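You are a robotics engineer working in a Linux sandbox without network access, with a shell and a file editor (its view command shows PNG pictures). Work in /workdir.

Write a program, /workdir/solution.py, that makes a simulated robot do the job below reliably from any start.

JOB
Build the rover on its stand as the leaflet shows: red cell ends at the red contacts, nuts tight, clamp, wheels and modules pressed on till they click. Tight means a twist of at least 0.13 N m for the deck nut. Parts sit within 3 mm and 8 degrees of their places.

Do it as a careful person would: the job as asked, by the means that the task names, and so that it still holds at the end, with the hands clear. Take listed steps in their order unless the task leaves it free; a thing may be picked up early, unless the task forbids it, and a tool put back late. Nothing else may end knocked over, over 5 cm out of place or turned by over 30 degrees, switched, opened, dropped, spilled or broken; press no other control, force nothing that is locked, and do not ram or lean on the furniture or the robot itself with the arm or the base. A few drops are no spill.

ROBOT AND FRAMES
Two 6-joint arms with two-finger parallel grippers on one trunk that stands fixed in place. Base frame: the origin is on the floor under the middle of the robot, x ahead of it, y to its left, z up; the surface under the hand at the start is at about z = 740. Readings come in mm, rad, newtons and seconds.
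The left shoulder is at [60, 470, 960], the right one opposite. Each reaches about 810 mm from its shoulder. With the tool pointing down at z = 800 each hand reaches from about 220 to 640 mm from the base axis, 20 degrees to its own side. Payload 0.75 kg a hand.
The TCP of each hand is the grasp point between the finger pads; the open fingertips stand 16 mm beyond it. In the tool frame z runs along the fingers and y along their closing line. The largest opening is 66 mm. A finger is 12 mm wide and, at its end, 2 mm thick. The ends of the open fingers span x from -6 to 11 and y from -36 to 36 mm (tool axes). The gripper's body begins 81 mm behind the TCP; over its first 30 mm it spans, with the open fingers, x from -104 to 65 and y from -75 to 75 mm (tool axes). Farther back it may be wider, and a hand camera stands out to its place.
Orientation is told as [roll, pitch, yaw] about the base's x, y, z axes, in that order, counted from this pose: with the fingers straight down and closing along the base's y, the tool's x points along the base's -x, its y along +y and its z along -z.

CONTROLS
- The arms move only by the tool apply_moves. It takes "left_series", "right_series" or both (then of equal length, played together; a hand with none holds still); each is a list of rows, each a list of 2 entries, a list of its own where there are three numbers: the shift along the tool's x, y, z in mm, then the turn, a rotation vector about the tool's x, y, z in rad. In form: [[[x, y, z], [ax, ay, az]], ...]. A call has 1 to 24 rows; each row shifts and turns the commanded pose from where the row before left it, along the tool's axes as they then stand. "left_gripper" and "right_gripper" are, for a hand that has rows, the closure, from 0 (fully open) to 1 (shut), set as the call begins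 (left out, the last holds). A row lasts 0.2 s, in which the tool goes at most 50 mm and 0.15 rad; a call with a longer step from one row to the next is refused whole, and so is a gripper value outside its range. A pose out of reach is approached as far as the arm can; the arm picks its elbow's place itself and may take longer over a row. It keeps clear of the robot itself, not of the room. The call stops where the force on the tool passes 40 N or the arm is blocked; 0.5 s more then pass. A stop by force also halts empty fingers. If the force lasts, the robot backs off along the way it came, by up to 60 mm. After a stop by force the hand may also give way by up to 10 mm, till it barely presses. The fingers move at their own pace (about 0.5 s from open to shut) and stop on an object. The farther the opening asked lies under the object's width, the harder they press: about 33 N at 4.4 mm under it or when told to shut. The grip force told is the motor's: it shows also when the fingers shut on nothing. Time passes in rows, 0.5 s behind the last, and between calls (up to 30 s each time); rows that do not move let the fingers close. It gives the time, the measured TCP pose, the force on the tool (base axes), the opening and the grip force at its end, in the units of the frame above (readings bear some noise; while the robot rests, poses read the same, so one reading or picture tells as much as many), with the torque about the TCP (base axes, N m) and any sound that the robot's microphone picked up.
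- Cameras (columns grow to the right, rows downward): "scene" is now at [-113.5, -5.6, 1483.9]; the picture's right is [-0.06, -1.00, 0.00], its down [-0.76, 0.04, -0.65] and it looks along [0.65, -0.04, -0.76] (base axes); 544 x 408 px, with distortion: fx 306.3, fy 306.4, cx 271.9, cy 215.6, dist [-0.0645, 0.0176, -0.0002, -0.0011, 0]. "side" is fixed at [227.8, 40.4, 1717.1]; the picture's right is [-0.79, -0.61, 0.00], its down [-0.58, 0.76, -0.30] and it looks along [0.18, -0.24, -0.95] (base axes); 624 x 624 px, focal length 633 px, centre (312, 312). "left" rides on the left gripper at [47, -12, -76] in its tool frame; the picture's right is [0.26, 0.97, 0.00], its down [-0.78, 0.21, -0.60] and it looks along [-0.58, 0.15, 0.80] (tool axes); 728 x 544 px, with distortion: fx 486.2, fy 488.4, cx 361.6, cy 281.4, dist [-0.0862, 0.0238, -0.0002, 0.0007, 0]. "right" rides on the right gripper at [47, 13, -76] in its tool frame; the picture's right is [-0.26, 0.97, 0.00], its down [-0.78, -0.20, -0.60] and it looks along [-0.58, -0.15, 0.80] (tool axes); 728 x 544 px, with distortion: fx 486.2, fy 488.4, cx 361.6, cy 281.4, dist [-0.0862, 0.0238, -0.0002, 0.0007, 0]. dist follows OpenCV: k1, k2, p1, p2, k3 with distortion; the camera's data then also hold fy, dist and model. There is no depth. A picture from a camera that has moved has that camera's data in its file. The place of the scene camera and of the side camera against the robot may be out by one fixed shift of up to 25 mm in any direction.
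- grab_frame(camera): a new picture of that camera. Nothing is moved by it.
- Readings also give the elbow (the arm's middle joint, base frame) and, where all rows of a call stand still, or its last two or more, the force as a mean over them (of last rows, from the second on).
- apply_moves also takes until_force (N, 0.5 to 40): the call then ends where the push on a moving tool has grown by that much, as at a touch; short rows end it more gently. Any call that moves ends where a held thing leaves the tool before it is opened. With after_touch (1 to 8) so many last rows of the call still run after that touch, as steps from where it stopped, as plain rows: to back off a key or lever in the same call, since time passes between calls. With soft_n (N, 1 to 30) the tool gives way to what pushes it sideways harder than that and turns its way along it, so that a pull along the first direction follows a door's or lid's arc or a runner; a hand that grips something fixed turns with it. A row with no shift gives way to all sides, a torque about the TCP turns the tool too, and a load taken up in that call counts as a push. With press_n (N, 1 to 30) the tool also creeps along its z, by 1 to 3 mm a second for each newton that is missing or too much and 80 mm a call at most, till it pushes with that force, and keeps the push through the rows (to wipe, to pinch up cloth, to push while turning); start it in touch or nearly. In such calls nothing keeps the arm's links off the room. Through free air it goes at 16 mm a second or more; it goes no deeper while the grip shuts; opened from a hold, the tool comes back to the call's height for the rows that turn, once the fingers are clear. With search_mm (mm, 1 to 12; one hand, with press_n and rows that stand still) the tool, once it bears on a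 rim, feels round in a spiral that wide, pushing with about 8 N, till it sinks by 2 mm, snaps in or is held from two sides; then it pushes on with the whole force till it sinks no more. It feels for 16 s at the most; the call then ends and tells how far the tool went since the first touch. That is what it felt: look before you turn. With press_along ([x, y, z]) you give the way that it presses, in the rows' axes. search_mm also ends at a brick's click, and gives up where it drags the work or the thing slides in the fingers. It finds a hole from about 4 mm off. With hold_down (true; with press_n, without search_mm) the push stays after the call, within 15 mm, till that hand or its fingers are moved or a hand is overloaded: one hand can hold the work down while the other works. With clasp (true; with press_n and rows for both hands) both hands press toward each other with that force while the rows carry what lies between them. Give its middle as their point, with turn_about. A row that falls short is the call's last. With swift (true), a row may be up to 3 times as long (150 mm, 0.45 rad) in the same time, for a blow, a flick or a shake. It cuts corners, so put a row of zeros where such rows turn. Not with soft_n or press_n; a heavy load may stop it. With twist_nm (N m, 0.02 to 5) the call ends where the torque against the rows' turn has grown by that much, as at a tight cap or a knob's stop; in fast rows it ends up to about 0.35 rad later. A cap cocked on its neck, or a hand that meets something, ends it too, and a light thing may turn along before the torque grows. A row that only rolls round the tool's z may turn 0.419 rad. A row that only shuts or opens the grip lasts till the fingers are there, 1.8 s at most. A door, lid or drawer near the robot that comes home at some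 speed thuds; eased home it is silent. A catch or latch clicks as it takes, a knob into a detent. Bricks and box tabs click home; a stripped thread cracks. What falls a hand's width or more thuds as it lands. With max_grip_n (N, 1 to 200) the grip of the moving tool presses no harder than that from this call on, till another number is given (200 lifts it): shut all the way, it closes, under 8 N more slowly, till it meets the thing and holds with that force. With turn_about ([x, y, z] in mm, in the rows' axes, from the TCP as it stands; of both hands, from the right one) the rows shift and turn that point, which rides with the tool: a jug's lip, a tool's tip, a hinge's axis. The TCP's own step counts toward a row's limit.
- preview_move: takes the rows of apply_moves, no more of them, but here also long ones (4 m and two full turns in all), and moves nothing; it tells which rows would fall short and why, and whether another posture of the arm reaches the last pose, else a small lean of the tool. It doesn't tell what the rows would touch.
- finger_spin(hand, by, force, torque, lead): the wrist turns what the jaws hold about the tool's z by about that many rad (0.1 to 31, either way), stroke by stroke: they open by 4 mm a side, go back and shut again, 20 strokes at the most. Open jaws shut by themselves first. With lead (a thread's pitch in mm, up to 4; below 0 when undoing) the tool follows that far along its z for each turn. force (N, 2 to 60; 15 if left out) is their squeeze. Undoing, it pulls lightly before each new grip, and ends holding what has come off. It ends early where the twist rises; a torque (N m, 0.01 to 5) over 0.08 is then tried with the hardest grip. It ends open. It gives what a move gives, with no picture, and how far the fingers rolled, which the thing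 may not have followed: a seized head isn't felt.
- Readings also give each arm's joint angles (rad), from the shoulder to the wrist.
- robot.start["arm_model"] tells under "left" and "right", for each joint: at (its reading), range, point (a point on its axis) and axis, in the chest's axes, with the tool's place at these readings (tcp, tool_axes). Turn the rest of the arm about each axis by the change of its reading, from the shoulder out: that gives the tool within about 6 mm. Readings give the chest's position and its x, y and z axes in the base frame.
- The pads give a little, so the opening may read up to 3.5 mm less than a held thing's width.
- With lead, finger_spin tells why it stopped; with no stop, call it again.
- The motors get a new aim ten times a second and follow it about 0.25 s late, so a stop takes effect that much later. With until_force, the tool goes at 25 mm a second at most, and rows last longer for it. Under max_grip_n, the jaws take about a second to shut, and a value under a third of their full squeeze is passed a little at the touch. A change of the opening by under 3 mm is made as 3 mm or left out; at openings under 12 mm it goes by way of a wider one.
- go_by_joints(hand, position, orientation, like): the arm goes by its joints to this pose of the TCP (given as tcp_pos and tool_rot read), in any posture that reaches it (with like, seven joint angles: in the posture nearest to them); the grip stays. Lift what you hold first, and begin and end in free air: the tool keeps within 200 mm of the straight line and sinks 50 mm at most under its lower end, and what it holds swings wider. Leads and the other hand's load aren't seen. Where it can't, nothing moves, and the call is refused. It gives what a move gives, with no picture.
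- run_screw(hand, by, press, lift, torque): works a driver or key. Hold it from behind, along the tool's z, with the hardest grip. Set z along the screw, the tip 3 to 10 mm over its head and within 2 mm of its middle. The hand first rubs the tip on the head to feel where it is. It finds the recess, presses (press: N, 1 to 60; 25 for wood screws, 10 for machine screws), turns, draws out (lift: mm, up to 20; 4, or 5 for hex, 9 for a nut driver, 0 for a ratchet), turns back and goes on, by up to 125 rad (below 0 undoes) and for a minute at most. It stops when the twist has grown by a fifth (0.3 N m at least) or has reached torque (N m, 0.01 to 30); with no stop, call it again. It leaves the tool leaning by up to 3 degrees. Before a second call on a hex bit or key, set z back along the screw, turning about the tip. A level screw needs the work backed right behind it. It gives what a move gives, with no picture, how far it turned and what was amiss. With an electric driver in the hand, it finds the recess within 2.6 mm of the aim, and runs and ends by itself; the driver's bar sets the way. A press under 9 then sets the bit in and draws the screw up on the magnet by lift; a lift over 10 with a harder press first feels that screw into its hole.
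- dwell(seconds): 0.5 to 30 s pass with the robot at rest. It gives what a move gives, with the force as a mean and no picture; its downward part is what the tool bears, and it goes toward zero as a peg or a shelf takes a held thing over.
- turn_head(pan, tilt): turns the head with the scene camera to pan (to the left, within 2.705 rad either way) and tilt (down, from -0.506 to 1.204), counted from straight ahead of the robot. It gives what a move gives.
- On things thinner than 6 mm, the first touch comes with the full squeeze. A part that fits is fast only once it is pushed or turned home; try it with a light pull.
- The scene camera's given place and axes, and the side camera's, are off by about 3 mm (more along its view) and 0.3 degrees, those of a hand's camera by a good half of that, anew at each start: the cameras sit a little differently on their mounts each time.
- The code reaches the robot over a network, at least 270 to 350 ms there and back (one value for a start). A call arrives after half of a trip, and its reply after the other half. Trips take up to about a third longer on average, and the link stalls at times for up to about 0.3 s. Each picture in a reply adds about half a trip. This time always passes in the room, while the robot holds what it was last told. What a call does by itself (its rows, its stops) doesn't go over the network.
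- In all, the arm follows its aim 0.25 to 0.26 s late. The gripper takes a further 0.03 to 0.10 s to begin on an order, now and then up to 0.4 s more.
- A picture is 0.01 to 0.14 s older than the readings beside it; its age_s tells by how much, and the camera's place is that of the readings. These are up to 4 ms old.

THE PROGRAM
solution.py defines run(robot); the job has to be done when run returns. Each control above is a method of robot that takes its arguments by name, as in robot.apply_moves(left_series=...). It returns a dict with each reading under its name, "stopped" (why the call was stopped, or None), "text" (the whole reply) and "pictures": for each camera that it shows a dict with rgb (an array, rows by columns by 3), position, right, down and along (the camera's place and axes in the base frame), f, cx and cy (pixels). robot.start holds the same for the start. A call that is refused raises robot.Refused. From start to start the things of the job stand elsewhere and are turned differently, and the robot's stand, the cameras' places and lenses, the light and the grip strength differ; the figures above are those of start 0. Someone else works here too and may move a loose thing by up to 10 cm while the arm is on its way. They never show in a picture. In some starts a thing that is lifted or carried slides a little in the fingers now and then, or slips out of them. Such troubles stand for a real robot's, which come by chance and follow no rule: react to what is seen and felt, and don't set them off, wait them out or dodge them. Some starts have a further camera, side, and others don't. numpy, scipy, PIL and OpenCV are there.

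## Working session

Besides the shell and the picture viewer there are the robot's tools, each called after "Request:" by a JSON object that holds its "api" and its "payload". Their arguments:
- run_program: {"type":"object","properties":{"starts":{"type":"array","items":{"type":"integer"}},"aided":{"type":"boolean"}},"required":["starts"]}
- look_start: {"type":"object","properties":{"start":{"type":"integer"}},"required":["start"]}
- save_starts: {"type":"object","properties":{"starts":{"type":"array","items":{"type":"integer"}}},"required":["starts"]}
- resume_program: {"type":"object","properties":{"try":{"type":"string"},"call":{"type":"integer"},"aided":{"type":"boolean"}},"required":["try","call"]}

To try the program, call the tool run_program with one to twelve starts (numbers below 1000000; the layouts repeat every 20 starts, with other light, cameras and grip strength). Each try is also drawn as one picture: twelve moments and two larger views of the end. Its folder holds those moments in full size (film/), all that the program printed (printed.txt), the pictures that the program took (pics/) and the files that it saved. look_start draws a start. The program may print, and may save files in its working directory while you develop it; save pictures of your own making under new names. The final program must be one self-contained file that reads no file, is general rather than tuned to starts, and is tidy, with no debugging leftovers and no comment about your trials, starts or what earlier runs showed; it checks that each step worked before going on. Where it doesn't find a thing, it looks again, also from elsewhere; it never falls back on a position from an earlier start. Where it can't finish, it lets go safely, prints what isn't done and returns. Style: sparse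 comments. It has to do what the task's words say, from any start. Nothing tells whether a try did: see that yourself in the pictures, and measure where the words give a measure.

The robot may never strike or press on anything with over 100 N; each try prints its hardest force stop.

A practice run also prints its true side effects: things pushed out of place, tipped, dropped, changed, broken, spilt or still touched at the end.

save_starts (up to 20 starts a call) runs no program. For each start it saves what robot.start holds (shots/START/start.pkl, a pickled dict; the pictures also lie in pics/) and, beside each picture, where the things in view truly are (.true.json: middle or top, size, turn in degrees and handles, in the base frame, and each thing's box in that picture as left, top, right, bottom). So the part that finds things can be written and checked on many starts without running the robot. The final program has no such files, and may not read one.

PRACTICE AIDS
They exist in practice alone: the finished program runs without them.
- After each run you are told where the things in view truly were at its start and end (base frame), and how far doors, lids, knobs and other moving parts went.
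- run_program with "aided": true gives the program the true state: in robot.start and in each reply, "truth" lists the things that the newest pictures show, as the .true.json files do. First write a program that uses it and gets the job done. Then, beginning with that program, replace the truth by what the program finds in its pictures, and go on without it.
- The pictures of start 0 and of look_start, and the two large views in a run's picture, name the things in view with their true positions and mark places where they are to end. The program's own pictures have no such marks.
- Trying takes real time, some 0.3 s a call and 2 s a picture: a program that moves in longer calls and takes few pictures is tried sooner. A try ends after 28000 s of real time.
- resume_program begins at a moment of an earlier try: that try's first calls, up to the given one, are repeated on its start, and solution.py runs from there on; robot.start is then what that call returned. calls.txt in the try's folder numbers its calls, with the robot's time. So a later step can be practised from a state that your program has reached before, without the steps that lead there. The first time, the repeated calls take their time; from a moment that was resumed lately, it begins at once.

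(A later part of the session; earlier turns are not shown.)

```bash
cd /workdir; cat src/d_arm.py; cat tmp/nuts.py tmp/t3.py; python3 tmp/nuts.py 036 | head -80
```

```text
# ---------------------------------------------------------------- arms

UPPER_ARM, CRANK = np.hypot(60, 300), np.arctan2(60, 300)
FOREARM, HAND, STRETCH, WIDEST = 300., 199.7, 592., 66.
LOW = np.array([-2.4, -1.5, .2, -2.6, .22, -2.95])
HIGH = np.array([2.4, 1.215, 2.6, 2.6, 2.15, 2.95])
STIFFNESS = np.array([250., 280., 220., 65., 75., 65.])
SAG = np.array([0, .0026, .0023, .005, .005, 0])
IDLE_PLAY = np.array([.0025, .001, .0005, .003, .004, .004])
SHIFT_NOISE, TURN_NOISE = .3, .0025
LEVER = np.array([550., 550., 350., 200., 200., 60.])
STILL = [[0., 0., 0.], [0., 0., 0.]]


class Arm:
    """One arm in terms of its own readings.

    Friction lets each joint rest anywhere in a band around its command. The middle and the width of that band
    are learnt while the arm moves, and commands are led ahead by them.
    """

    def __init__(self, rig, side):
        self.rig, self.side, self.name = rig, side, 'left' if side > 0 else 'right'
        self.shoulder = np.array([60., 470. * side, 960.])
        self.signs = np.array([-side, 1, 1, -side, 1, -side])
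        self.band = np.repeat([0., 1.], 6)
        self.doubt = np.diag(np.repeat([.003, .2], 6)) ** 2
        self.aim = self.q = self.width = self.torque = self.force = None
        self.lost, self.lean, self.played = True, None, 0

    def links(self, q):
        """Tool pose, and a point and the axis of each joint."""
        waist = rz(q[0])
        fore = waist @ ry(q[1] + q[2])
        rolled = fore @ rz(q[3])
        R = rolled @ ry(q[4]) @ rz(q[5])
        elbow = self.shoulder + waist @ ry(q[1] + CRANK)[:, 2] * UPPER_ARM
        wrist = elbow + fore[:, 2] * FOREARM
        return (pose(wrist + R[:, 2] * HAND, R), np.array([self.shoulder] * 2 + [elbow] + [wrist] * 3),
                np.array([EZ, waist[:, 1], waist[:, 1], fore[:, 2], rolled[:, 1], R[:, 2]]))

    def tool(self, q):
        return self.links(q)[0]

    def jacobian(self, q, point=None):
        T, points, axes = self.links(q)
        return np.c_[np.cross(axes, (T[:3, 3] if point is None else point) - points), axes].T

    def weight_torque(self, q):
        T, points, axes = self.links(q)
        middles = np.array([points[1:3].mean(0), points[2:4].mean(0), T[:3, 3] - 110 * T[:3, 2]])
        carried = np.array([[0, 0, 0], [1, 1, 1], [0, 1, 1], [0, 0, 1], [0, 0, 1], [0, 0, 0]]) * [7.8, 5.9, 8.8]
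        return np.einsum('jm,jmi,ji->j', carried, np.cross(middles - points[:, None], -EZ), axes) / 1000

    def joints(self, T):
        """Joint angles for tool poses, and how far the wrist then is from the shoulder."""
        w = T[..., :3, 3] - T[..., :3, 2] * HAND - self.shoulder
        far = norm(w)
        bend = np.arccos(np.clip((far ** 2 - UPPER_ARM ** 2 - FOREARM ** 2) / (2 * UPPER_ARM * FOREARM), -1, 1))
        q1 = np.arctan2(w[..., 1], w[..., 0])
        q2 = np.arctan2(norm(w[..., :2]), w[..., 2]) - CRANK - np.arctan2(
            FOREARM * np.sin(bend), UPPER_ARM + FOREARM * np.cos(bend))
        pitch = q2 + bend + CRANK
        out, across = np.stack([np.cos(q1), np.sin(q1), 0 * q1], -1), np.stack([-np.sin(q1), np.cos(q1), 0 * q1], -1)
        c, s = np.cos(pitch)[..., None], np.sin(pitch)[..., None]
        M = np.stack([out * c - EZ * s, across, out * s + EZ * c], -2) @ T[..., :3, :3]
        return np.stack([q1, q2, bend + CRANK, np.arctan2(M[..., 1, 2], M[..., 0, 2]),
                         np.arccos(np.clip(M[..., 2, 2], -1, 1)), np.arctan2(M[..., 2, 1], -M[..., 2, 0])], -1), far

    def read(self, reply):
        def get(key):
            return np.array(reply[self.name + '_' + key], float)
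        q = get('joint angles')[[0, 1, 3, 4, 5, 6]] * self.signs
        T, J = self.tool(q), self.jacobian(q)
        told = Rotation.from_euler('xyz', get('tool_rot')).as_matrix() @ DOWN
        miss = np.r_[get('tcp_pos') - T[:3, 3], rotvec(told @ T[:3, :3].T)]
        trust = J.T / np.repeat([.1, .0007], 3) ** 2
        self.q = q + np.linalg.solve(trust @ J + np.eye(6) / .0006 ** 2, trust @ miss)
        self.force, self.width = get('force'), float(get('gripper_width'))
        self.torque = J.T @ np.r_[self.force / 1000, get('moment')]

    def play(self, q, band=None):
        """How far the joints sag from their commands, and the half widths of their bands."""
        band = self.band if band is None else band
        load = self.weight_torque(q)
        return load * SAG + band[..., :6], (np.abs(load) * .0021 + IDLE_PLAY) * band[..., 6:]

    def order_for(self, q, way=0):
        """The command that brings the joints to q when they move in the given ways (0: keeps them there)."""
        sag, half = self.play(q)
        return q - sag + way * half

    def scatter(self, shift, turn):
        """Covariance of the joints for a scatter of the tool's pose."""
        back = np.linalg.inv(self.jacobian(self.q))
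        return back @ spread(shift, turn) @ back.T

    def learn(self, before, turned):
        sag, half = self.play(self.q)
        moved, off = self.q - before, self.q - self.command - sag
        travel = np.abs(moved) @ LEVER
        self.doubt[:6, :6] += np.diag(IDLE_PLAY + half / 3) ** 2 * min(.06 + travel / 400, .4) ** 2
        self.doubt[:6, :6] += self.scatter(.05, TURN_NOISE * 1.3 * turned)
        self.doubt[6:, 6:] += np.eye(6) * (.01 + min(travel / 4000, .05)) ** 2
        slid = (np.abs(moved) > .0016) & (moved * off < .3 * half * np.abs(moved))
        way = np.where(slid, np.sign(moved), -np.sign(off))
        used = slid | (np.abs(off) > half)
        H = np.c_[np.eye(6), np.diag(-way * half / self.band[6:])][used]
        noise = (self.scatter(SHIFT_NOISE, 0) + np.eye(6) * .0006 ** 2)[used][:, used]
        gain = self.doubt @ H.T @ np.linalg.inv(H @ self.doubt @ H.T + noise)
        self.band += gain @ (off + way * half)[used]
        self.doubt -= gain @ H @ self.doubt
        self.band[6:] = np.clip(self.band[6:], .4, 1.8)

    @property
    def command(self):
        return self.joints(self.aim)[0]

    @property
    def lag(self):
        return np.abs(self.command - self.order_for(self.q)).max()

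    @property
    def astray(self):
        return self.lost or self.lag > .06

    def resume(self):
        """Sets the command anew, as it drifts from the sum of the rows; in free air only."""
        self.band[:6], self.doubt = 0, block_diag(spread(.003, .003), self.doubt[6:, 6:])
        order = self.order_for(self.q)
        self.aim, self.lost, self.played = self.tool(order), False, 0
        self.rig.call('go_by_joints', hand=self.name, position=self.aim[:3, 3].tolist(),
                      orientation=Rotation.from_matrix(self.aim[:3, :3] @ DOWN).as_euler('xyz').tolist(),
                      like=np.insert(order * self.signs, 2, 0).tolist())

    def rows(self, orders, pace):
        """Rows of apply_moves that lead through the given commands, each with the pose commanded at its end."""
        rows, aim, q = [], self.aim, self.command
        for goal in orders:
            goal = np.clip(goal, LOW - .06, HIGH + [.1, .004, .1, .1, .04, .08])
            whole, count = change(aim, self.tool(goal)), 1
            straight = norm(whole[3:]) < 1e-5 and norm(whole[:3]) < 40
            while True:
                poses = [aim @ step(whole * f) if straight else self.tool(q + (goal - q) * f)
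                         for f in np.linspace(0, 1, count + 1)]
                steps = np.array([change(a, b) for a, b in zip(poses, poses[1:])])
                over = max(norm(steps[:, :3]).max() / pace, norm(steps[:, 3:]).max() / .145)
                if over <= 1:
                    break
                count = max(count + 1, int(count * over))
            for T in poses[1:]:
                d = change(aim, T)
                d = np.r_[d[:3].round(1), d[3:].round(3) * (not straight)]
                aim = aim @ step(d)
                rows.append(([d[:3].tolist(), d[3:].tolist()], aim))
            q = goal
        return rows

    def play_rows(self, rows, wait=0, width=None, **options):
        """Plays rows; first, the fingers may be given so many rows to take up a width."""
        self.played += len(rows)
        rows, self.lean = [(STILL, self.aim)] * wait + rows, None
        if width is not None:
            options[self.name + '_gripper'] = float(np.clip(1 - width / WIDEST, 0, 1))
        for first in range(0, len(rows), 24):
            series, aims = zip(*rows[first:first + 24])
            reply = self.rig.call('apply_moves', **{self.name + '_series': list(series)}, **options)
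            self.aim = aims[-1]
            if reply['stopped']:
                self.aim, self.lost = self.tool(self.q), True
                raise Stopped(reply['stopped'])

    def send(self, orders, pace=40., **options):
        self.play_rows(self.rows(orders, pace), **options)

    def slide(self, path, pace=40., **options):
        """Moves the joints along a path, making up for their friction."""
        before = [self.q, *path]
        orders = [self.order_for(b, np.clip((b - a) * 250, -1, 1)) for a, b in zip(before, path)]
        self.send(orders, pace, **options)

    def nudge(self, q, point, weights, free, force):
        """Makes a small move to q. The weights (base axes) tell which errors count at a point of the tool.

        Aims scatter, and more so when they turn. So commands are tried on the friction model first.
        With a force, the command then leans on so that the point pushes with it. The model learns from the move
        if free(shift of the point) tells that nothing was touched.
        """
        rng, before = np.random.default_rng(0), self.q
        J, wanted = self.jacobian(before, apply(self.tool(before), point)), q - before
        sag, half = self.play(before, rng.multivariate_normal(self.band, self.doubt, 24))
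        kept = self.aim if self.lean is None else self.tool(self.command - self.lean)
        led = self.tool(self.order_for(before + wanted, np.clip(wanted * 400, -1, 1)))
        options = []
        for turned, aim in enumerate((shifted(kept, J[:3] @ wanted), led)):
            order = self.joints(aim)[0]
            back = np.linalg.inv(self.jacobian(order))
            noise = rng.normal(size=(24, 6)) * np.repeat([SHIFT_NOISE, TURN_NOISE * 1.4 * turned], 3)
            rest, d = order + sag + (noise - noise.mean(0)) @ back.T, np.zeros(3)
            for width in (2.5, 1.2, .5, .2):
                tries = d + rng.normal(size=(200, 3)) * width * np.linspace(0, 1, 200)[:, None] ** .3
                middle = rest + (tries @ back[:, :3].T)[:, None]
                miss = (np.clip(before, middle - half, middle + half) - before - wanted) @ (weights @ J).T
                cost = (miss ** 2).sum(2).mean(1) + .002 * (tries ** 2).sum(1)
                d = tries[cost.argmin()]
            options.append((cost.min() + .06 * turned, turned, shifted(aim, d)))
        _, turned, aim = min(options, key=lambda o: o[0])
        lean = J[:3].T @ force / 1000 / STIFFNESS
        self.send([self.joints(aim)[0] + lean], 2.5)
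        self.lean = lean if lean.any() else None
        if free(J[:3] @ (self.q - before)):
            self.learn(before, turned)

    def ease(self, force=0 * EZ, **options):
        """Stops pushing, but for a force."""
        self.send([self.order_for(self.q) + self.jacobian(self.q)[:3].T @ force / 1000 / STIFFNESS], 4., **options)

    def open_to(self, width, wait=3, **options):
        self.play_rows([], wait, width, **options)


class Rig:
    """The robot, with the latest readings of both arms and the catches heard to take (1) or to let go (-1)."""

    def __init__(self, robot):
        self.robot, self.catches = robot, []
        self.arms = Arm(self, 1), Arm(self, -1)
        for arm in self.arms:
            arm.read(robot.start)

    def ask(self, control, **arguments):
        try:
            reply = getattr(self.robot, control)(**arguments)
        except self.robot.Refused as why:
            raise Trouble(f'{control} was refused: {why}')
        heard = reply['text'].lower().partition('heard:')[2].partition('\n')[0]
        self.catches += [-1 if sound == 'pop' else 1 for sound in re.findall('snap|click|pop', heard)]
        return reply

    def call(self, control, **arguments):
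        reply = self.ask(control, **arguments)
        for arm in self.arms:
            arm.read(reply)
        return reply

    def picture(self, camera):
        return self.ask('grab_frame', camera=camera)['pictures'][camera]
import re,glob,sys
for d in sorted(glob.glob('/workdir/runs/%s*'%sys.argv[1])):
    if len(sys.argv)>2 and d.split('start')[1] not in sys.argv[2:]: continue
    print('==',d.split('/')[-1]); line=''; n=0
    for l in open(d+'/out.txt'):
        w=l.split()
        if len(w)<2: continue
        nums=lambda s:[float(x) for x in re.findall(r'-?\d+\.\d*',s)]
        if w[1]=='stroke' and w[2]=='plan':
            if line: print(line)
            n+=1
            line='%s %s n%s tilt%.1f|'%(w[0],w[3][0],w[4],__import__('math').acos(min(1,-nums(l)[-1])))
        elif w[1]=='gauge': v=nums(l); line+=' G%.2f(%.1f %.1f %.1f)'%tuple(v[:4])
        elif w[1]=='stroke':
            v=nums(l); line+=' %s%d'%('' if w[3]=='8' else 'f',round(v[3]*100))+('!' if sum(x*x for x in v[:3])>9 else '')
        elif line and (w[1]=='TROUBLE' or w[1]=='DONE' or w[1]=='>>'):
            line+=' '+' '.join(w[1:5])[:22]; print(line[:230]); line=''
        if n>7: break
from show import *
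import sys,re
for d in sorted(glob.glob('/workdir/runs/%s*'%sys.argv[1])):
    run=d.split('/')[-1]; L=logs(run); G=[];plan=None
    for l in open(d+'/out.txt'):
        w=l.split()
        if len(w)>2 and w[1]=='stroke' and w[2]=='plan': plan=(w[3][0],np.arccos(min(1,-float(re.findall(r'-?\d+\.\d*',l)[-1]))))
        if len(w)>2 and w[1]=='gauge': G.append((int(w[0]),plan))
    S={}
    for c,plan in G:
        r=L[c]; p=apply(inv(r['base']),r['tool'][:3,3]); tr=[t for t in r['truth'] if 'nut' in t['name']]
        if not tr: continue
        t=min(tr,key=lambda t:norm((np.array(t['centre'])-p)[:2])); k=(r['tool'][0,3]>0,r['tool'][1,3]>0)
        S.setdefault(k,[]).append((plan,t['yaw'],t['centre'][2]))
    out=[]
    for k,v in S.items():
        out.append('%s%.1f z%d>%s: '%(*v[0][0],v[0][2],v[-1][2])+','.join('%.2f'%(.46*wrap(np.radians(v[0][1]-y)-38.2,PI)) for _,y,_ in v[1:5]))
    if out: print(run[4:],' | '.join(out))
== 036_start401
534 r n52 tilt0.0| G0.50(0.1 -0.2 0.2) 3 0 6 2 5 4 0 f9 f11 f9 f18 f24! f20 f17 f18 G0.44(0.3 1.5 0.4) DONE nut
689 r n19 tilt0.5| G0.50(0.2 -0.4 0.3) -4! -10 -4 0 -4 -7 -2 3 2 -2 2 2 -3 2 3 4 0 3 3 f2 f18 f15 f15 f21 f20 f17 f12 G0.52(0.1 -0.1 0.4) DONE nut
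827 r n52 tilt0.0| G0.49(0.1 0.1 0.2) 2 2 8 2 2 0 10 f17 f19 f15 f6 f7 f10 f12 f14 f13 f16 f15 f14 f8 f12 f16 f15 f16 G0.46(0.0 -0.0 0.5) DONE nut
1012 l n52 tilt0.0| G0.53(-0.0 0.1 0.2) 3 2 4 -2 1 2 7 f20 f20 f12 f18 f14 f18 f16 f7 G0.48(-0.0 -0.0 0.1) DONE nut
== 036_start402
607 r n19 tilt0.4| G0.53(0.9 0.2 0.3) -2 0! -3 3 -5 -3 4 -1 1 -3 -2 -5 -3! -4 -2 -4 1 0 -1! f18 f22 f16 f19 f10 f14 f6 f3 f4 f5 f13 f6 f14 f4 f10 f11 f9 f15 f13 f9 G0.52(0.1 0.1 0.4) DONE nut
796 r n17 tilt0.7| G0.48(-0.0 -0.6 0.2) -7 -3 -2 5 -2 -3 0 -2 4 -3 4 1 4 8 0 -7 0 3 3 -3 -10 f-6 f0 f-3 f16 f23 f25 f17 f19 G0.50(-0.0 0.5 0.4) DONE nut
979 r n52 tilt0.0| G0.47(-0.0 0.1 0.3) -1 6 3 1 2 5 9 f28 f25 f19 f12 f12 f17 f16 f17 G0.42(0.2 -0.1 0.5) DONE nut
1144 r n52 tilt0.0| G0.55(0.0 0.1 0.2) 3 2 1 0 4 6 6! f14 f9 f22 f22 f22 f23 f22! f26! G0.56(0.1 0.0 0.5) DONE nut
== 036_start404
544 r n52 tilt0.0| G0.45(-0.1 -0.1 0.2) 4 3 1 1 1 4 7 f12 f20 f24 f24 f21 f25 f17! f21 G0.44(0.6 -0.0 0.4) DONE nut
682 r n23 tilt0.2| G0.51(0.2 0.1 0.1) 1 0 6! 5 0 3 1! 0 0! -1 -2 1 -1 0 3 3 f3 f13 f16 f21 f5 f9 f7 f11 f10 f13 f13 f14 f19 f16 G0.50(0.1 -0.1 0.2) DONE nut
871 r n52 tilt0.0| G0.45(-0.4 0.1 0.4) 2 7 3 3 -3 7 9 f10 f22 f24 f21 f19 f20 f18 f16 G0.42(0.1 0.0 0.4) DONE nut
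1021 r n52 tilt0.0| G0.55(-0.1 0.1 0.4) 7 2 5 0 1 3 8 f17 f9 f10 f16 f13 f12 f12 f15 f11 f12 f15 f13 f19 f18 G0.53(0.0 -0.1 0.4) DONE nut
== 036_start407
509 r n27 tilt0.2| G0.53(-0.1 -0.2 0.0) -1 4 5 1 5 1 3 -1 2 2 1 3 1 f1 f7 f6 f14 f16 f12 f11 f21 f12! f14 f16 f18 G0.52(0.7 0.9 0.1) DONE nut
705 r n18 tilt0.5| G0.49(0.1 0.1 0.0) 2 -3 -2 -2 -2 -3 -5 -5 -4 -4 -7 -3 4 -2 -3 2 1 -8 -8 1 f-1 f3 f10 f19 f15! f21! f11 f12 G0.50(0.1 -0.2 0.2) DONE nut
853 r n52 tilt0.0| G0.50(-0.2 0.2 0.4) 5 1 3 -2 8 3 6 f22 f12 f16 f12 f13 f17 f18 f20 G0.46(0.1 -0.2 0.7) DONE nut
994 l n52 tilt0.0| G0.54(-0.0 0.2 0.2) 4 3 -1 0 0 4 1 f12 f24 f22 f22 f20 f18 f17 f17 G0.50(-0.0 -0.2 0.2) DONE nut
== 036_start409
625 r n52 tilt0.0| G0.47(0.4 -1.4 0.2) 6 2 5 0 8 4 12! f14 f12 f14 f16! f16! f28! f22 f21 G0.42(1.1 0.6 0.3) DONE nut
850 r n52 tilt0.0| G0.48(-0.4 0.6 0.2) 4 -3 -1 -2 2 2 6 f12 f21 f19 f18 f17 f21 f18 f18 G0.46(0.3 0.1 0.5) DONE nut
999 r n53 tilt0.0| G0.48(-0.2 0.0 0.2) -1 1 8 -1 4 -1 10 f14 f16 f27 f22 f25 f25 f18 f20 G0.42(0.1 -0.1 0.6) DONE nut
1148 r n52 tilt0.0| G0.54(-0.0 0.2 0.3) -1 1 2 6 2 3 5 f13 f14 f17 f14 f14 f14 f13 f19 f15 f16 f20 G0.51(0.1 -0.2 0.4) DONE nut
== 036_start411
562 r n21 tilt0.4| G0.51(1.1 0.1 0.2) 0 -2 0 1 -1 -1 -1 -4 -1 1 -4 -5 -1 0 4 -1 -3 f-4 f7 f14 f6 f15 f7 f13 f19 G0.51(-0.2 -0.4 0.4) DONE nut
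722 l n23 tilt0.3| G0.48(-0.5 0.4 0.2) 4 0 -5 -1 4 -3 -4 5 -1 1 1 0 -5 -5 -4 1 f9 f21 f26 f16 f19 f20 f14 f19 G0.48(-0.1 -0.1 0.5) DONE nut
885 r n52 tilt0.0| G0.52(0.2 -0.1 0.2) 5 5 0 -1 1 2 7! f19 f15 f28 f22 f24 f26! f21! f28 G0.49(0.1 -0.1 0.6) DONE nut
1032 l n52 tilt0.0| G0.55(0.3 0.2 0.2) 2 3 3 1 2 4 3 f13 f25 f31 f27 f27 f23 f28 f29 G0.49(-0.1 -0.1 0.5) DONE nut
== 036_start412
664 r n29 tilt0.2| G0.51(-0.1 -0.2 0.2) -1 3 0 4 5 4 4 1 8 -2 -3 3 f10 f9 f14 f19 f15 f18 f18 f16 G0.49(0.2 1.4 0.6) DONE nut
823 r n20 tilt0.5| G0.48(0.1 -0.4 0.3) 1 -4 -4 -3 -4 0 -3 -6 -3 -3 1 2 -5 -6 -3 -3 -7 -6 f-10 f-4 f-2 f6 f14 f14 f11 f9 G0.47(-0.1 0.2 0.4) DONE nut
998 r n52 tilt0.0| G0.47(-0.3 0.3 0.4) 1 5 1 4 5 -1 5 f13 f21 f19 f21 f25 f20 f22 f24 G0.45(0.0 0.0 0.4) DONE nut
1136 r n52 tilt0.0| G0.57(-0.0 0.3 0.4) -1 4 0 4 0 4 6 f22 f22! f18 f11 f17 f22 f17 f19 G0.55(0.0 -0.1 0.5) DONE nut
== 036_start415
553 r n32 tilt0.2| G0.50(-0.2 -0.1 0.2) 0 2 0 2 3 5 6! 2 6! -4 2 f7 f10 f21 f24 f25 f28! f26 f18 G0.47(0.5 0.9 0.4) DONE nut
691 r n20 tilt0.5| G0.46(0.1 0.1 0.2) -1 -10 -8 -3 3 1 0 -4 -3 -2! -3 9 -4 -6 -9 0 -6 -1 f-1 f13 f21 f17 f19 f16 f14 f17 G0.49(0.1 -0.3 0.4) DONE nut
855 r n52 tilt0.0| G0.45(-0.4 0.4 0.3) 2 2 2 3 4 5 5 f12 f13 f25 f22 f27 f29 f27! f27 G0.46(-0.0 -0.5 0.5) DONE nut
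1020 l n52 tilt0.0| G0.55(-0.0 0.3 0.0) 8 4 5 0 5 5 -1 f13 f16 f20 f20! f22! f24 f23 f26 G0.50(0.0 -0.2 0.1) DONE nut
== 036_start416
585 r n15 tilt0.5| G0.49(0.2 -0.2 0.4) -4 4 -1 0 0 -1 -2 -2 -9 -6 -6 -3 1 -5 -7 -4 -3 -1 -2 -5 -5 -11 -3 -4 f-1 f3 f16 f18 f14 f14 f14 f14! G0.47(1.1 0.8 0.5) DONE nut
791 l n18 tilt0.5| G0.44(0.4 -0.6 0.3) -3! 2! -3 -5 -2! -5 -3 -2 -2 -3 -1 -4 -5 0 -3 -2! 0 -4 -6 -4 f-6 f2 f9 f13 f1 f10 f11 f10 f8 f9 f9 f17 f12 f13 G0.43(-0.4 0.1 0.5) DONE nut
986 r n52 tilt0.0| G0.47(0.2 -0.4 0.2) 4 4 5 3 2 1 6 f12 f20 f21 f20! f15! f19! f17! f19! G0.44(0.2 -0.1 0.5) DONE nut
1133 l n52 tilt0.0| G0.55(0.3 0.1 0.2) 1 6 -3 1 1 2 5 f11 f25 f24 f19 f19 f17 f23 f20 G0.52(0.0 -0.1 0.3) DONE nut
== 036_start417
645 r n52 tilt0.0| G0.49(0.1 0.2 0.2) -4 1 0 4 7 2 7! f15 f17 f19 f21 f19 f23! f22! f19 G0.45(1.4 -0.4 0.3) DONE nut
811 r n24 tilt0.2| G0.51(0.0 -0.2 0.2) -1 3 3 2 2 6 2 9 2 5 3 1 -2 0 4 f9 f19 f13 f18 f13 f16 f14 f11 f17 f16 G0.51(0.1 0.1 0.3) DONE nut
974 r n52 tilt0.0| G0.44(0.2 0.1 0.4) 3 6 4 1 1 6 7! f18 f19 f20 f22 f21 f20 f21 f22 G0.44(0.2 -0.1 0.5) DONE nut
1112 r n52 tilt0.0| G0.57(0.1 0.1 0.3) 0 7 5 6 2 5 4 f11 f29 f18! f30 f22 f24 f19 f18 G0.54(0.1 0.0 0.5) DONE nut
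== 036_start418
827 r n18 tilt0.6| G0.49(0.8 0.9 0.2) -2 2 -8 -2 -2 0 -11 -1 -7 0 3 -5 -6 -4 -2 1 -4! 3 3 8 f8 f10 f19! f16! f16! f12! f10! f10! G0.50(-0.7 -1.0 0.4) DONE nut
968 l n18 tilt0.6| G0.47(0.1 -0.6 0.2) -8 3 -4 2 -4 -1 -1 -8 -5 4! -1 -4 3 -8 -6 -6 -5! -5 -1! -5 f-8 f3 f21 f7 f12 f12 f18 f18 G0.50(-0.3 -0.3 0.3) DONE nut
1124 r n52 tilt0.0| G0.54(0.2 0.0 0.4) 1 3 0 8 0 7 7 f13 f29 f21 f20 f10 f17 f14 f18 G0.50(0.1 -0.2 0.6) DONE nut
1263 l n53 tilt0.0| G0.54(0.5 0.2 0.1) 5 1 7 0 -3 5 3! f4 f2 f12 f17 f23 f21 f23 f26 G0.50(0.0 -0.1 0.3) DONE nut
== 036_start419
534 r n19 tilt0.4| G0.49(1.4 -0.6 0.1) 4 -3 -1 -2 4 -1 -4 -2 4 -1 4 0 -1 -3 1 -2 -6 4 2 f8 f17 f12 f21 f14 f16 f18 f15 G0.51(0.2 -0.2 0.4) DONE nut
692 r n15 tilt0.7| G0.41(-0.3 -0.6 0.2) -2 -4 -7 -7 -1 -8 -3 0! -4 -7 -5 -2 -6 -1 0 -9 -6 -6! 2 -6 -11 -4 -2 2 f5 f16 f17 f9 f14 f13! f10 f15 G0.44(0.2 -0.0 0.3) DONE nut
888 r n52 tilt0.0| G0.45(0.1 0.0 0.3) -1 2 -1 5 -1 6 10! f20 f14 f18 f20 f17! f19 f19! f22 G0.45(-0.1 0.0 0.5) DONE nut
1049 l n52 tilt0.0| G0.54(-0.5 0.2 0.3) 2 3 5 3 3 0 6 f21 f11 f10 f9 f16 f15 f17 f19 G0.52(-0.0 -0.0 0.5) DONE nut
```

```bash
cd /workdir; ls runs | tail -70 | tr '\n' ' '; echo; ls runs/024*; ls runs/036_start401 | head -30; cat runs/036_start401/printed.txt | tail -30
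```

```text
027_start16 027_start17 027_start18 027_start19 027_start4 027_start6 027_start7 027_start8 028_start10 028_start11 028_start13 028_start14 028_start15 028_start18 028_start3 028_start9 029_start10 029_start13 029_start18 030_start100 030_start102 030_start103 030_start104 030_start106 030_start107 030_start108 030_start110 030_start113 030_start114 030_start115 030_start118 031_start118 032_start118 033_start106 034_start201 034_start202 034_start203 034_start205 034_start209 034_start210 034_start211 034_start212 034_start216 034_start217 034_start218 034_start219 035_start300 035_start303 035_start304 035_start305 035_start306 035_start307 035_start308 035_start310 035_start313 035_start314 035_start315 035_start319 036_start401 036_start402 036_start404 036_start407 036_start409 036_start411 036_start412 036_start415 036_start416 036_start417 036_start418 036_start419 
calls.txt
film
film.png
out.txt
pics
printed.txt
solution.py
state_10.pkl
state_11.pkl
state_12.pkl
state_13.pkl
state_14.pkl
state_15.pkl
state_n12.pkl
state_n13.pkl
state_n14.pkl
state_n15.pkl
views.log
calls.txt
film
film.png
out.txt
pics
printed.txt
solution.py
state_0.pkl
state_1.pkl
state_10.pkl
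state_11.pkl
state_12.pkl
state_13.pkl
state_14.pkl
state_15.pkl
state_16.pkl
state_17.pkl
state_18.pkl
state_19.pkl
state_2.pkl
state_3.pkl
state_4.pkl
state_5.pkl
state_6.pkl
state_7.pkl
state_8.pkl
state_9.pkl
state_s.pkl
views.log
Once more: the clamp was not where it should be.
The rover is built.
```

```bash
cd /workdir; for d in runs/023* runs/024*; do echo == $d; tail -n 150 $d/printed.txt | cut -c1-200 | head -120; done | head -260
```

```text
== runs/023_start9
== runs/024_start9
```

```bash
cd /workdir; grep -n -i -E "stroke|nut|twist|yaw" runs/024_start9/out.txt | cut -c1-220 | head -150; tail -c 1500 runs/024_start9/calls.txt
```

```text
63:466 plan nut right True (np.float64(0.3905487339292533), 0) [ 0.12 -0.12 -0.98] [ 0.09 -0.15 -0.98] [ 73.09 -34.02  73.1 ] [ 4.99  0.   11.28]
65:469 review nut True 0.73 [ 0.01 -0.12  1.15 -0.04  0.05 -0.  ]
67:471 review nut True 0.81 [-0.02  0.03 -0.27  0.02  0.02 -0.  ]
88:495 DONE nut
90:495 plan nut right True (np.float64(0.3904570972858595), 0) [-0.17  0.   -0.98] [ 0.17 -0.   -0.98] [73.04 35.52 73.1 ] [ 4.99  0.   11.28]
92:497 review nut True 0.66 [0.23 0.02 0.05 0.   0.   0.  ]
94:499 review nut True 0.68 [0.03 0.01 0.01 0.   0.   0.  ]
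115:521 DONE nut
117:521 plan nut right True (np.float64(0.42267924189235706), 0) [-0.21 -0.05 -0.98] [ 0.24 -0.24 -0.94] [-72.13 -44.02  73.11] [ 6.52  0.   10.27]
119:523 review nut True 0.82 [ 0.59 -0.02  1.84 -0.02  0.05  0.  ]
121:525 review nut True 0.89 [-0.12 -0.04 -0.31 -0.01  0.   -0.  ]
144:549 DONE nut
146:549 plan nut right True (np.float64(0.38774576855370557), 0) [-0.23 -0.03 -0.97] [ 0.24 -0.24 -0.94] [-73.94  42.97  73.11] [ 6.52  0.   10.27]
148:551 review nut True 0.81 [ 0.56  0.05  1.42 -0.01  0.06  0.  ]
150:553 review nut True 0.82 [-0.03 -0.02 -0.11 -0.01  0.    0.  ]
171:576 DONE nut
173:577 NUT 13 22 [-0.19  0.53 -0.83] [([484.0, -105.0, 820.0], -167.0, 0)]
175:584 stroke 21 8 start 1.0 [ 0.94 -0.98 -1.98] twist 0.048 w 21.4 [-2.9 -6.4 -1.3] [-1.56  1.55  2.4   0.18  1.3  -0.04]
177:593 stroke 21 8 start 1.0 [ 1.39 -1.53  1.12] twist 0.001 w 21.1 [-3.6 -7.5  1. ] [-1.78  0.36  2.03 -0.04  1.52 -0.  ]
179:598 stroke 21 8 start 1.0 [ 1.78 -2.14  0.85] twist -0.038 w 21.4 [-3.5 -5.   1.3] [-0.8  -0.07  1.32  0.06  1.06  0.03]
181:603 stroke 21 8 start 1.0 [ 1.86 -2.2   0.18] twist -0.036 w 21.1 [-1.8 -4.2  0.3] [-1.06  0.26  1.1   0.01  0.75  0.03]
182:607 stroke 21 8 start 0.7 [ 1.48 -1.85  0.38] twist 0.024 w 21.4 [-2.1 -5.5  0.9] [-1.49  0.13  1.34 -0.21  1.09 -0.02]
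183:611 stroke 21 8 start 0.6 [ 2.02 -1.91  1.07] twist 0.023 w 21.1 [-2.8 -6.9  2.6] [-1.81 -0.6   1.29 -0.26  1.37 -0.02]
184:615 stroke 21 8 start 0.9 [ 0.74 -1.71  0.64] twist 0.051 w 21.8 [-2.8 -6.3  0.7] [-1.54  0.4   1.73 -0.07  1.26 -0.04]
185:619 stroke 21 8 start 0.8 [ 1.38 -1.78  0.33] twist 0.036 w 20.8 [-3.3 -5.1  1.3] [-0.88  0.02  1.39  0.07  1.1  -0.03]
186:623 stroke 21 8 start 1.0 [ 1.41 -1.79  1.15] twist 0.035 w 21.8 [-3.3 -5.1  0.5] [-0.89  0.45  1.63  0.09  1.11 -0.03]
187:627 stroke 21 8 start 0.3 [ 1.66 -1.79  0.75] twist 0.073 w 21.1 [-3.7 -5.2  0.8] [-0.78  0.39  1.7   0.14  1.19 -0.06]
188:631 stroke 21 8 start 0.5 [ 1.34 -1.88  0.55] twist 0.053 w 21.4 [-2.7 -5.4  0.6] [-1.21  0.37  1.55 -0.07  1.11 -0.04]
189:636 stroke 21 8 start 0.8 [ 1.47 -1.7   0.41] twist -0.017 w 21.1 [-0.1 -4.9 -0.9] [-1.96  0.84  1.29 -0.24  0.76  0.01]
190:641 stroke 21 8 start 0.5 [ 0.72 -0.98  0.57] twist 0.035 w 21.8 [-3.4 -7.2 -0.2] [-1.71  1.04  2.33  0.08  1.46 -0.03]
191:649 stroke 21 8 start 1.0 [ 1.27 -1.41  0.08] twist 0.031 w 21.4 [-3.  -4.9  1. ] [-0.91  0.14  1.37  0.01  1.06 -0.03]
192:654 stroke 21 8 start 0.6 [ 0.86 -1.38 -0.58] twist 0.065 w 21.4 [-2.8 -4.5 -0.6] [-0.81  0.98  1.73  0.1   0.98 -0.05]
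194:661 stroke 20 8 start 1.0 [ 2.39 -2.15  0.41] twist 0.027 w 21.1 [-4.1 -5.3  1.7] [-0.66 -0.17  1.47  0.1   1.12 -0.02]
196:666 stroke 4 16 start 0.7 [ 0.   -0.15  0.54] twist 0.051 w 20.8 [ 6.8  2.7 -5. ] [-1.16  1.91 -0.7  -0.13 -1.14 -0.04]
198:671 stroke 4 16 start 0.4 [ 0.14 -0.45  0.81] twist 0.288 w 20.8 [ 5.8  1.7 -5. ] [-1.07  2.05 -0.28 -0.44 -0.92 -0.24]
200:676 stroke 4 16 start 1.0 [ 0.09 -1.45 -0.11] twist 0.191 w 20.8 [ 7.   2.6 -5.5] [-1.1   2.2  -0.55 -0.27 -1.04 -0.16]
202:679 stroke 4 16 start 0.6 [ 0.03 -1.72  0.53] twist 0.207 w 20.8 [ 6.2  2.1 -5.6] [-1.04  2.32 -0.26 -0.31 -0.92 -0.17]
204:682 stroke 4 20 start 0.7 [ 0.49 -0.21  1.36] twist 0.139 w 20.8 [ 8.1  3.6 -5.8] [-1.13  2.19 -0.92 -0.14 -1.28 -0.12]
206:685 stroke 4 20 start 0.7 [ 0.47 -0.2   2.37] twist 0.213 w 20.8 [ 6.6  2.8 -4.8] [-0.86  1.85 -0.7  -0.18 -0.96 -0.18]
208:688 stroke 4 25 start 0.7 [ 0.57 -0.42  1.46] twist 0.176 w 20.8 [ 7.2  4.8 -5.4] [-0.37  1.87 -1.12 -0.03 -1.28 -0.15]
210:691 stroke 4 25 start 1.0 [ 0.86 -1.11  0.77] twist 0.247 w 21.1 [ 6.8  3.2 -5.2] [-0.76  2.02 -0.69 -0.25 -1.03 -0.2 ]
212:694 stroke 4 33 start 0.6 [ 0.13 -0.25  1.3 ] twist 0.489 w 20.5 [ 7.8  4.3 -4.7] [-0.44  1.53 -1.35 -0.23 -1.15 -0.4 ]
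214:697 stroke 4 33 start 0.7 [ 0.52 -0.68  1.07] twist 0.317 w 20.5 [ 7.5  2.7 -4.4] [-1.06  1.65 -0.95 -0.28 -0.98 -0.26]
216:700 stroke 4 200 start 0.8 [ 0.57 -0.8   0.79] twist 0.480 w 20.5 [ 9.3  5.5 -5.7] [-0.44  1.86 -1.63 -0.17 -1.39 -0.4 ]
218:703 stroke 4 200 start 1.0 [0.59 0.26 1.19] twist 0.360 w 20.5 [ 8.8  4.3 -4.9] [-0.9   1.55 -1.55 -0.15 -1.37 -0.3 ]
221:708 NUT 14 22 [-0.71 -0.34 -0.62] [([337.0, -183.0, 820.0], 125.0, 0)]
223:715 stroke 21 8 start 1.0 [-0.1   2.11 -0.48] twist 0.045 w 21.1 [ 1.2 -0.5 -5.6] [-0.33  2.    0.98 -0.17 -0.77 -0.03]
225:720 stroke 21 8 start 0.3 [-0.65  2.46  0.14] twist 0.099 w 21.4 [ 0.8 -0.1 -4.4] [-0.14  1.54  0.74 -0.17 -0.58 -0.06]
227:725 stroke 21 8 start 0.8 [-0.55  2.24 -0.86] twist 0.107 w 20.8 [-0.3 -0.7 -4.8] [-0.01  1.8   1.27 -0.29 -0.61 -0.07]
229:731 stroke 21 8 start 1.1 [-0.38  2.49 -0.11] twist 0.084 w 21.4 [ 0.1  0.2 -4.3] [ 0.11  1.54  0.88 -0.22 -0.49 -0.05]
230:734 stroke 21 8 start 1.1 [-0.61  2.85 -0.6 ] twist 0.222 w 20.8 [ 1.4  0.8 -6.2] [-0.    2.04  0.72 -0.23 -0.73 -0.14]
231:737 stroke 21 8 start 0.5 [-0.67  2.38  0.09] twist 0.009 w 21.4 [-0.9  0.  -3.3] [ 0.32  1.5   1.24 -0.33 -0.53 -0.01]
232:740 stroke 21 8 start 0.9 [-0.42  2.82 -0.27] twist 0.115 w 21.1 [-1.   0.7 -5.9] [ 0.59  2.23  1.53 -0.44 -0.57 -0.07]
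233:743 stroke 21 8 start 0.9 [-0.33  2.91 -0.49] twist 0.082 w 21.4 [ 1.9  0.8 -6.7] [-0.17  2.21  0.69 -0.13 -0.78 -0.05]
234:746 stroke 21 8 start 0.3 [-0.65  2.74 -0.09] twist 0.153 w 21.1 [ 0.  -0.3 -4.7] [ 0.03  1.74  1.1  -0.29 -0.63 -0.1 ]
235:749 stroke 21 8 start 0.6 [-0.17  2.68 -0.27] twist -0.032 w 21.4 [ 1.   0.6 -4.9] [-0.05  1.89  0.86 -0.16 -0.8   0.02]
236:752 stroke 21 8 start 0.9 [-0.26  3.31 -0.71] twist 0.148 w 21.1 [ 1.5  0.5 -4.7] [-0.19  1.51  0.41 -0.1  -0.62 -0.09]
237:755 stroke 21 8 start 0.6 [-0.38  2.81 -0.34] twist 0.100 w 21.4 [ 0.3  0.2 -4.8] [ 0.02  1.76  0.96 -0.22 -0.7  -0.06]
238:758 stroke 21 8 start 0.4 [-0.22  2.48 -0.38] twist 0.127 w 21.1 [ 2.3 -0.4 -4.5] [-0.64  1.42  0.27  0.01 -0.72 -0.08]
239:761 stroke 21 8 start 1.0 [-0.02  2.3  -0.34] twist 0.132 w 21.1 [ 1.7 -0.8 -5.6] [-0.6   1.9   0.79 -0.09 -0.89 -0.08]
240:764 stroke 21 8 start 0.3 [-0.39  2.54 -0.43] twist 0.196 w 21.4 [ 0.7 -0.4 -5.4] [-0.16  1.89  0.99 -0.25 -0.74 -0.12]
242:769 stroke 20 8 start 0.8 [-0.01  2.56  0.32] twist 0.085 w 21.1 [ 1.8 -0.4 -6.2] [-0.45  2.16  0.83 -0.22 -0.92 -0.05]
244:773 stroke 4 16 start 0.5 [0.36 0.84 1.2 ] twist 0.010 w 21.1 [ 4.9  4.2 -4.8] [-0.05  1.17 -1.05 -0.04 -1.5  -0.01]
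246:776 stroke 4 16 start 1.0 [-0.25  1.81  1.59] twist 0.082 w 20.8 [ 5.4  4.1 -5.3] [-0.09  1.35 -1.07 -0.25 -1.55 -0.05]
248:779 stroke 4 16 start 0.5 [0.01 1.63 0.78] twist 0.026 w 21.1 [ 6.5  4.8 -5.2] [-0.31  1.11 -1.47 -0.1  -1.79 -0.02]
250:782 stroke 4 16 start 0.7 [-1.54  2.45  1.09] twist 0.111 w 21.1 [ 4.2  4.2 -3.9] [ 0.17  0.9  -1.    0.1  -1.26 -0.07]
252:785 stroke 4 20 start 0.8 [-1.29  3.18  1.58] twist 0.179 w 21.1 [ 5.9  3.8 -4.9] [-0.41  1.13 -1.22 -0.13 -1.54 -0.11]
254:789 stroke 4 20 start 0.4 [-1.57  2.92  1.7 ] twist 0.228 w 21.1 [ 4.5  5.7 -4.7] [ 0.59  1.06 -1.21  0.25 -1.53 -0.14]
256:792 stroke 4 25 start 0.8 [-1.45  3.35  1.63] twist 0.281 w 20.8 [ 6.   4.8 -4.5] [-0.02  0.89 -1.44 -0.03 -1.55 -0.17]
258:796 stroke 4 25 start 0.9 [-1.09  3.21  2.4 ] twist 0.238 w 20.8 [ 5.2  4.4 -4.8] [ 0.12  1.17 -1.11 -0.11 -1.42 -0.15]
260:802 stroke 4 33 start 1.0 [-0.76  3.47  1.5 ] twist 0.308 w 20.5 [ 6.   4.  -4.5] [-0.15  0.95 -1.31 -0.27 -1.44 -0.19]
262:805 stroke 4 33 start 0.7 [-0.97  3.42  1.36] twist 0.365 w 20.5 [ 5.5  4.1 -4.7] [ 0.04  1.1  -1.17 -0.21 -1.39 -0.23]
264:811 stroke 4 200 start 1.0 [-0.88  3.13  1.27] twist 0.310 w 20.5 [ 6.5  4.2 -4.5] [-0.24  0.88 -1.46 -0.24 -1.51 -0.19]
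266:815 stroke 4 200 start 0.9 [-1.33  3.4   1.54] twist 0.273 w 20.5 [ 5.5  4.6 -4. ] [ 0.11  0.76 -1.36 -0.05 -1.4  -0.17]
269:820 NUT 15 53 [ 0.23  0.18 -0.96] [([339.0, -95.0, 820.0], -150.0, 0)]
271:829 stroke 52 8 start 0.7 [-0.04 -1.54 -2.  ] twist -0.043 w 21.1 [ 3.6  1.8 -3. ] [-0.82  1.11 -0.34 -0.12 -0.37  0.04]
273:840 stroke 52 8 start 0.2 [ 0.36 -0.77  0.08] twist -0.069 w 21.1 [1.2 2.  0.4] [ 0.11 -0.31 -0.83  0.2  -0.27  0.07]
274:847 stroke 52 8 start 0.8 [ 0.64 -0.47  0.4 ] twist -0.005 w 21.1 [ 3.2  2.7 -0.5] [-0.39 -0.13 -1.26  0.01 -0.59  0.01]
275:855 stroke 52 8 start 0.2 [ 0.63 -0.56 -0.22] twist -0.029 w 20.8 [ 4.3  3.  -2.6] [-0.71  0.73 -1.   -0.05 -0.65  0.03]
276:865 stroke 52 8 start 0.9 [ 0.77 -0.59  0.62] twist -0.040 w 21.1 [3.4 3.2 0.1] [-0.34 -0.49 -1.65  0.09 -0.73  0.04]
277:872 stroke 52 8 start 0.7 [ 0.35 -1.18 -0.49] twist -0.017 w 21.1 [ 3.2  2.4 -1.8] [-0.48  0.45 -0.84 -0.02 -0.52  0.02]
279:878 stroke 23 8 start 0.9 [ 0.51 -1.29  0.34] twist 0.011 w 21.1 [-3.5 -4.7  2.3] [ 0.07 -0.48  1.13 -0.12  1.08 -0.01]
281:882 stroke 4 16 start 0.5 [ 0.57 -0.62  0.42] twist 0.017 w 20.8 [-1.7 -3.9  2. ] [-0.36 -0.5   0.9   0.04  0.59 -0.02]
283:885 stroke 4 16 start 0.9 [ 0.69 -0.61  0.43] twist 0.162 w 20.8 [-1.4 -4.3  2.3] [-0.45 -0.61  0.89 -0.15  0.62 -0.16]
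285:888 stroke 4 16 start 0.7 [ 2.   -0.12  0.51] twist 0.179 w 20.8 [ 0.3 -2.8  0.9] [-0.65 -0.32  0.39 -0.29  0.22 -0.17]
287:891 stroke 4 16 start 1.0 [1.83 0.12 0.47] twist 0.223 w 20.8 [-0.4 -2.6  1.4] [-0.31 -0.42  0.43 -0.2   0.3  -0.21]
289:894 stroke 4 20 start 0.9 [ 0.53 -0.18  0.17] twist 0.205 w 20.8 [-2.8 -4.7  2.7] [ 0.02 -0.67  1.17  0.    0.73 -0.2 ]
291:900 stroke 4 20 start 0.8 [ 0.49 -0.41 -0.48] twist 0.207 w 20.8 [-0.1 -2.1 -0.1] [-0.27  0.07  0.5  -0.17  0.11 -0.2 ]
293:904 stroke 4 25 start 0.7 [ 0.66 -0.13  0.01] twist 0.133 w 20.8 [-1.5 -5.   3. ] [-0.62 -0.83  0.95 -0.14  0.74 -0.13]
295:907 stroke 4 25 start 0.6 [ 0.02 -0.19  0.19] twist 0.162 w 21.1 [-1.3 -2.2  0.7] [ 0.1  -0.17  0.58 -0.02  0.22 -0.15]
297:910 stroke 4 33 start 0.3 [ 0.24 -0.18  0.07] twist 0.361 w 20.8 [-0.7 -3.9  0.5] [-0.39  0.15  1.14 -0.26  0.53 -0.35]
299:913 stroke 4 33 start 0.5 [-0.57  0.39  0.12] twist 0.372 w 20.5 [-0.4 -3.6  0.2] [-0.38  0.1   0.94 -0.28  0.33 -0.36]
301:916 stroke 4 200 start 0.5 [-1.12  0.04  0.03] twist 0.348 w 20.5 [-1.1 -2.7  0.8] [ 0.1  -0.25  0.6  -0.16  0.17 -0.33]
303:919 stroke 4 200 start 0.7 [-0.23  0.68  0.59] twist 0.388 w 20.5 [-1.9 -4.1  1.9] [ 0.05 -0.45  1.   -0.15  0.52 -0.37]
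306:924 NUT 12 20 [ 0.  0. -1.] [([484.0, -174.0, 820.0], -48.0, 0)]
308:935 stroke 19 8 start 0.6 [-0.07  0.49 -0.23] twist 0.066 w 21.4 [2.4 2.7 2.6] [ 0.51 -1.7  -1.75  0.18 -0.61 -0.07]
310:939 stroke 19 8 start 0.8 [ 0.03  0.52 -0.1 ] twist -0.009 w 21.1 [4.9 3.3 2.8] [-0.03 -2.   -2.47  0.1  -0.99  0.01]
312:943 stroke 19 8 start 0.7 [0.4  1.33 0.44] twist 0.084 w 20.8 [6.  5.  1.2] [ 0.46 -1.48 -2.69  0.13 -1.42 -0.08]
314:948 stroke 19 8 start 0.8 [ 0.48  0.72 -0.47] twist 0.035 w 20.8 [5.  3.  1.8] [-0.15 -1.56 -2.24 -0.04 -1.05 -0.03]
315:954 stroke 19 8 start 0.6 [0.42 0.67 0.1 ] twist 0.066 w 20.8 [ 0.6  0.2 -2.3] [-0.03  0.98  0.32 -0.13 -0.24 -0.07]
316:959 stroke 19 8 start 0.5 [ 0.38  1.2  -0.28] twist -0.004 w 20.8 [ 1.8  2.6 -0.6] [ 0.56 -0.18 -0.89  0.17 -0.7   0.  ]
317:966 stroke 19 8 start 1.1 [ 0.54 -0.44  2.  ] twist 0.016 w 20.8 [0.3 0.1 3.5] [-0.02 -1.74 -0.96  0.03  0.04 -0.02]
318:971 stroke 19 8 start 1.1 [ 0.66  1.03 -0.91] twist 0.047 w 21.1 [ 6.   3.3 -0.1] [-0.3  -0.76 -2.09 -0.15 -1.29 -0.05]
319:975 stroke 19 8 start 1.0 [ 0.73  2.79 -3.19] twist 0.012 w 21.1 [6.7 4.6 0.3] [-0.01 -1.31 -2.78  0.11 -1.69 -0.01]
320:978 stroke 19 8 start 0.4 [-0.57 -0.45 -0.11] twist 0.062 w 20.8 [1.6 0.7 3.1] [-0.11 -1.85 -1.44 -0.1  -0.38 -0.06]
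321:981 stroke 19 8 start 1.0 [-0.23  0.02 -0.42] twist 0.077 w 20.8 [1.9 1.5 1.6] [ 0.15 -1.28 -1.36 -0.04 -0.62 -0.08]
322:984 stroke 19 8 start 0.3 [-0.24 -0.35 -0.01] twist 0.071 w 21.1 [3.1 1.7 2.4] [-0.11 -1.72 -1.82 -0.04 -0.73 -0.07]
323:991 stroke 19 8 start 1.0 [ 0.3   1.39 -0.73] twist 0.065 w 21.1 [ 3.7  2.  -0.2] [-0.17 -0.55 -1.4  -0.13 -0.94 -0.07]
324:997 stroke 19 8 start 2.1 [0.45 1.03 0.7 ] twist 0.027 w 21.1 [4.5 3.9 0.7] [ 0.36 -1.06 -2.01  0.1  -1.1  -0.03]
325:1003 stroke 19 8 start 0.3 [ 0.56  0.63 -0.77] twist 0.006 w 21.1 [4.7 2.5 1.6] [-0.3  -1.42 -2.03 -0.08 -0.95 -0.01]
326:1007 stroke 19 8 start 0.6 [ 0.68  1.91 -1.29] twist 0.069 w 21.1 [ 5.1  4.2 -1.1] [ 0.36 -0.28 -1.79  0.03 -1.28 -0.07]
328:1011 stroke 19 8 start 0.4 [ 0.4   0.99 -0.49] twist -0.005 w 21.1 [ 5.   3.6 -0.5] [ 0.07 -0.45 -1.74  0.09 -1.13  0.  ]
330:1018 stroke 12 8 start 1.0 [0.14 1.11 0.68] twist -0.010 w 21.4 [3.9 4.3 0.3] [ 0.68 -0.89 -1.87  0.24 -1.12  0.01]
332:1023 stroke 4 16 start 0.6 [-0.38  0.7  -0.34] twist 0.060 w 20.8 [ 3.   2.5 -2.5] [ 0.24  0.78 -0.56  0.03 -0.78 -0.06]
334:1027 stroke 4 16 start 0.8 [-1.42  0.75  0.19] twist 0.205 w 21.1 [-1.  -1.2 -3.1] [-0.02  1.68  1.21 -0.2   0.18 -0.21]
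336:1031 stroke 4 16 start 1.1 [0.23 0.36 0.9 ] twist 0.218 w 20.8 [ 3.8  1.7 -0.6] [-0.17 -0.19 -1.1  -0.2  -0.78 -0.22]
338:1035 stroke 4 16 start 0.3 [0.02 0.57 0.1 ] twist 0.291 w 20.8 [ 2.4  1.8 -0.6] [ 0.35 -0.11 -0.82 -0.06 -0.62 -0.29]
340:1038 stroke 4 20 start 0.5 [-0.12  0.38  0.47] twist 0.233 w 20.8 [ 2.2  2.  -1.8] [ 0.44  0.47 -0.52 -0.03 -0.66 -0.23]
342:1043 stroke 4 20 start 0.3 [-1.83  0.49 -1.  ] twist 0.235 w 20.8 [-0.8  0.8 -3.2] [ 0.81  1.57  0.83  0.1  -0.06 -0.24]
344:1047 stroke 4 25 start 0.8 [-0.01  0.13  0.33] twist 0.163 w 20.8 [ 1.2 -0.6 -1.3] [-0.45  0.52  0.08 -0.32 -0.2  -0.16]
346:1052 stroke 4 25 start 0.7 [-0.53  0.36 -0.05] twist 0.171 w 21.1 [ 1.6  0.6 -2.1] [-0.05  0.86  0.04 -0.18 -0.34 -0.17]
348:1056 stroke 4 33 start 0.8 [0.03 0.33 0.6 ] twist 0.384 w 20.5 [6.2 1.3 1.4] [-0.88 -1.38 -2.14 -0.57 -1.05 -0.38]
350:1061 stroke 4 33 start 0.4 [-1.11  0.46 -0.5 ] twist 0.435 w 20.5 [ 0.2 -0.5 -2.8] [ 0.16  1.34  0.68 -0.32 -0.08 -0.43]
352:1066 stroke 4 200 start 0.6 [-1.88  0.5  -0.43] twist 0.416 w 20.5 [ 0.3 -1.6 -3.2] [-0.36  1.61  0.95 -0.48  0.01 -0.42]
354:1073 stroke 4 200 start 1.3 [-2.03  0.53 -0.76] twist 0.415 w 20.5 [-0.6 -0.4  0.2] [ 0.42 -0.14  0.05 -0.19  0.03 -0.41]
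356:1076   >> finger_spin the twist at the wrist rose to the torque asked for []
358:1078   >> finger_spin the twist at the wrist rose to the torque asked for []
moves
1031 2199.4 s apply_moves
1032 2201.9 s apply_moves
1033 2202.2 s grab_frame
1034 2203.8 s apply_moves
1035 2207.1 s apply_moves
1036 2209.6 s apply_moves
1037 2209.9 s grab_frame
1038 2213.0 s apply_moves
1039 2215.4 s apply_moves
1040 2215.8 s grab_frame
1041 2217.0 s apply_moves
1042 2218.2 s apply_moves
1043 2221.1 s apply_moves
1044 2223.4 s apply_moves
1045 2223.7 s grab_frame
1046 2225.2 s apply_moves
1047 2228.0 s apply_moves
1048 2230.4 s apply_moves
1049 2230.8 s grab_frame
1050 2232.2 s apply_moves
1051 2233.3 s apply_moves
1052 2236.3 s apply_moves
1053 2238.6 s apply_moves
1054 2238.9 s grab_frame
1055 2240.3 s apply_moves
1056 2243.2 s apply_moves
1057 2245.8 s apply_moves
1058 2246.1 s grab_frame
1059 2247.5 s apply_moves
1060 2248.6 s apply_moves
1061 2251.4 s apply_moves
1062 2253.7 s apply_moves
1063 2254.0 s grab_frame
1064 2255.5 s apply_moves
1065 2256.6 s apply_moves
1066 2259.5 s apply_moves
1067 2261.9 s apply_moves
1068 2262.3 s grab_frame
1069 2263.9 s apply_moves
1070 2264.9 s apply_moves
1071 2266.0 s apply_moves
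1072 2267.1 s apply_moves
1073 2269.9 s apply_moves
1074 2272.4 s apply_moves
1075 2272.8 s grab_frame
1076 2283.7 s finger_spin
1077 2284.1 s grab_frame
1078 2300.6 s finger_spin
1079 2301.0 s grab_frame
1080 2334.9 s finger_spin
1081 2335.3 s grab_frame
1082 2385.7 s finger_spin
1083 2386.1 s grab_frame
1084 2388.6 s finger_spin
1085 2389.0 s grab_frame
1086 2390.2 s go_by_joints
1087 2392.0 s apply_moves
1088 2393.9 s apply_moves
```

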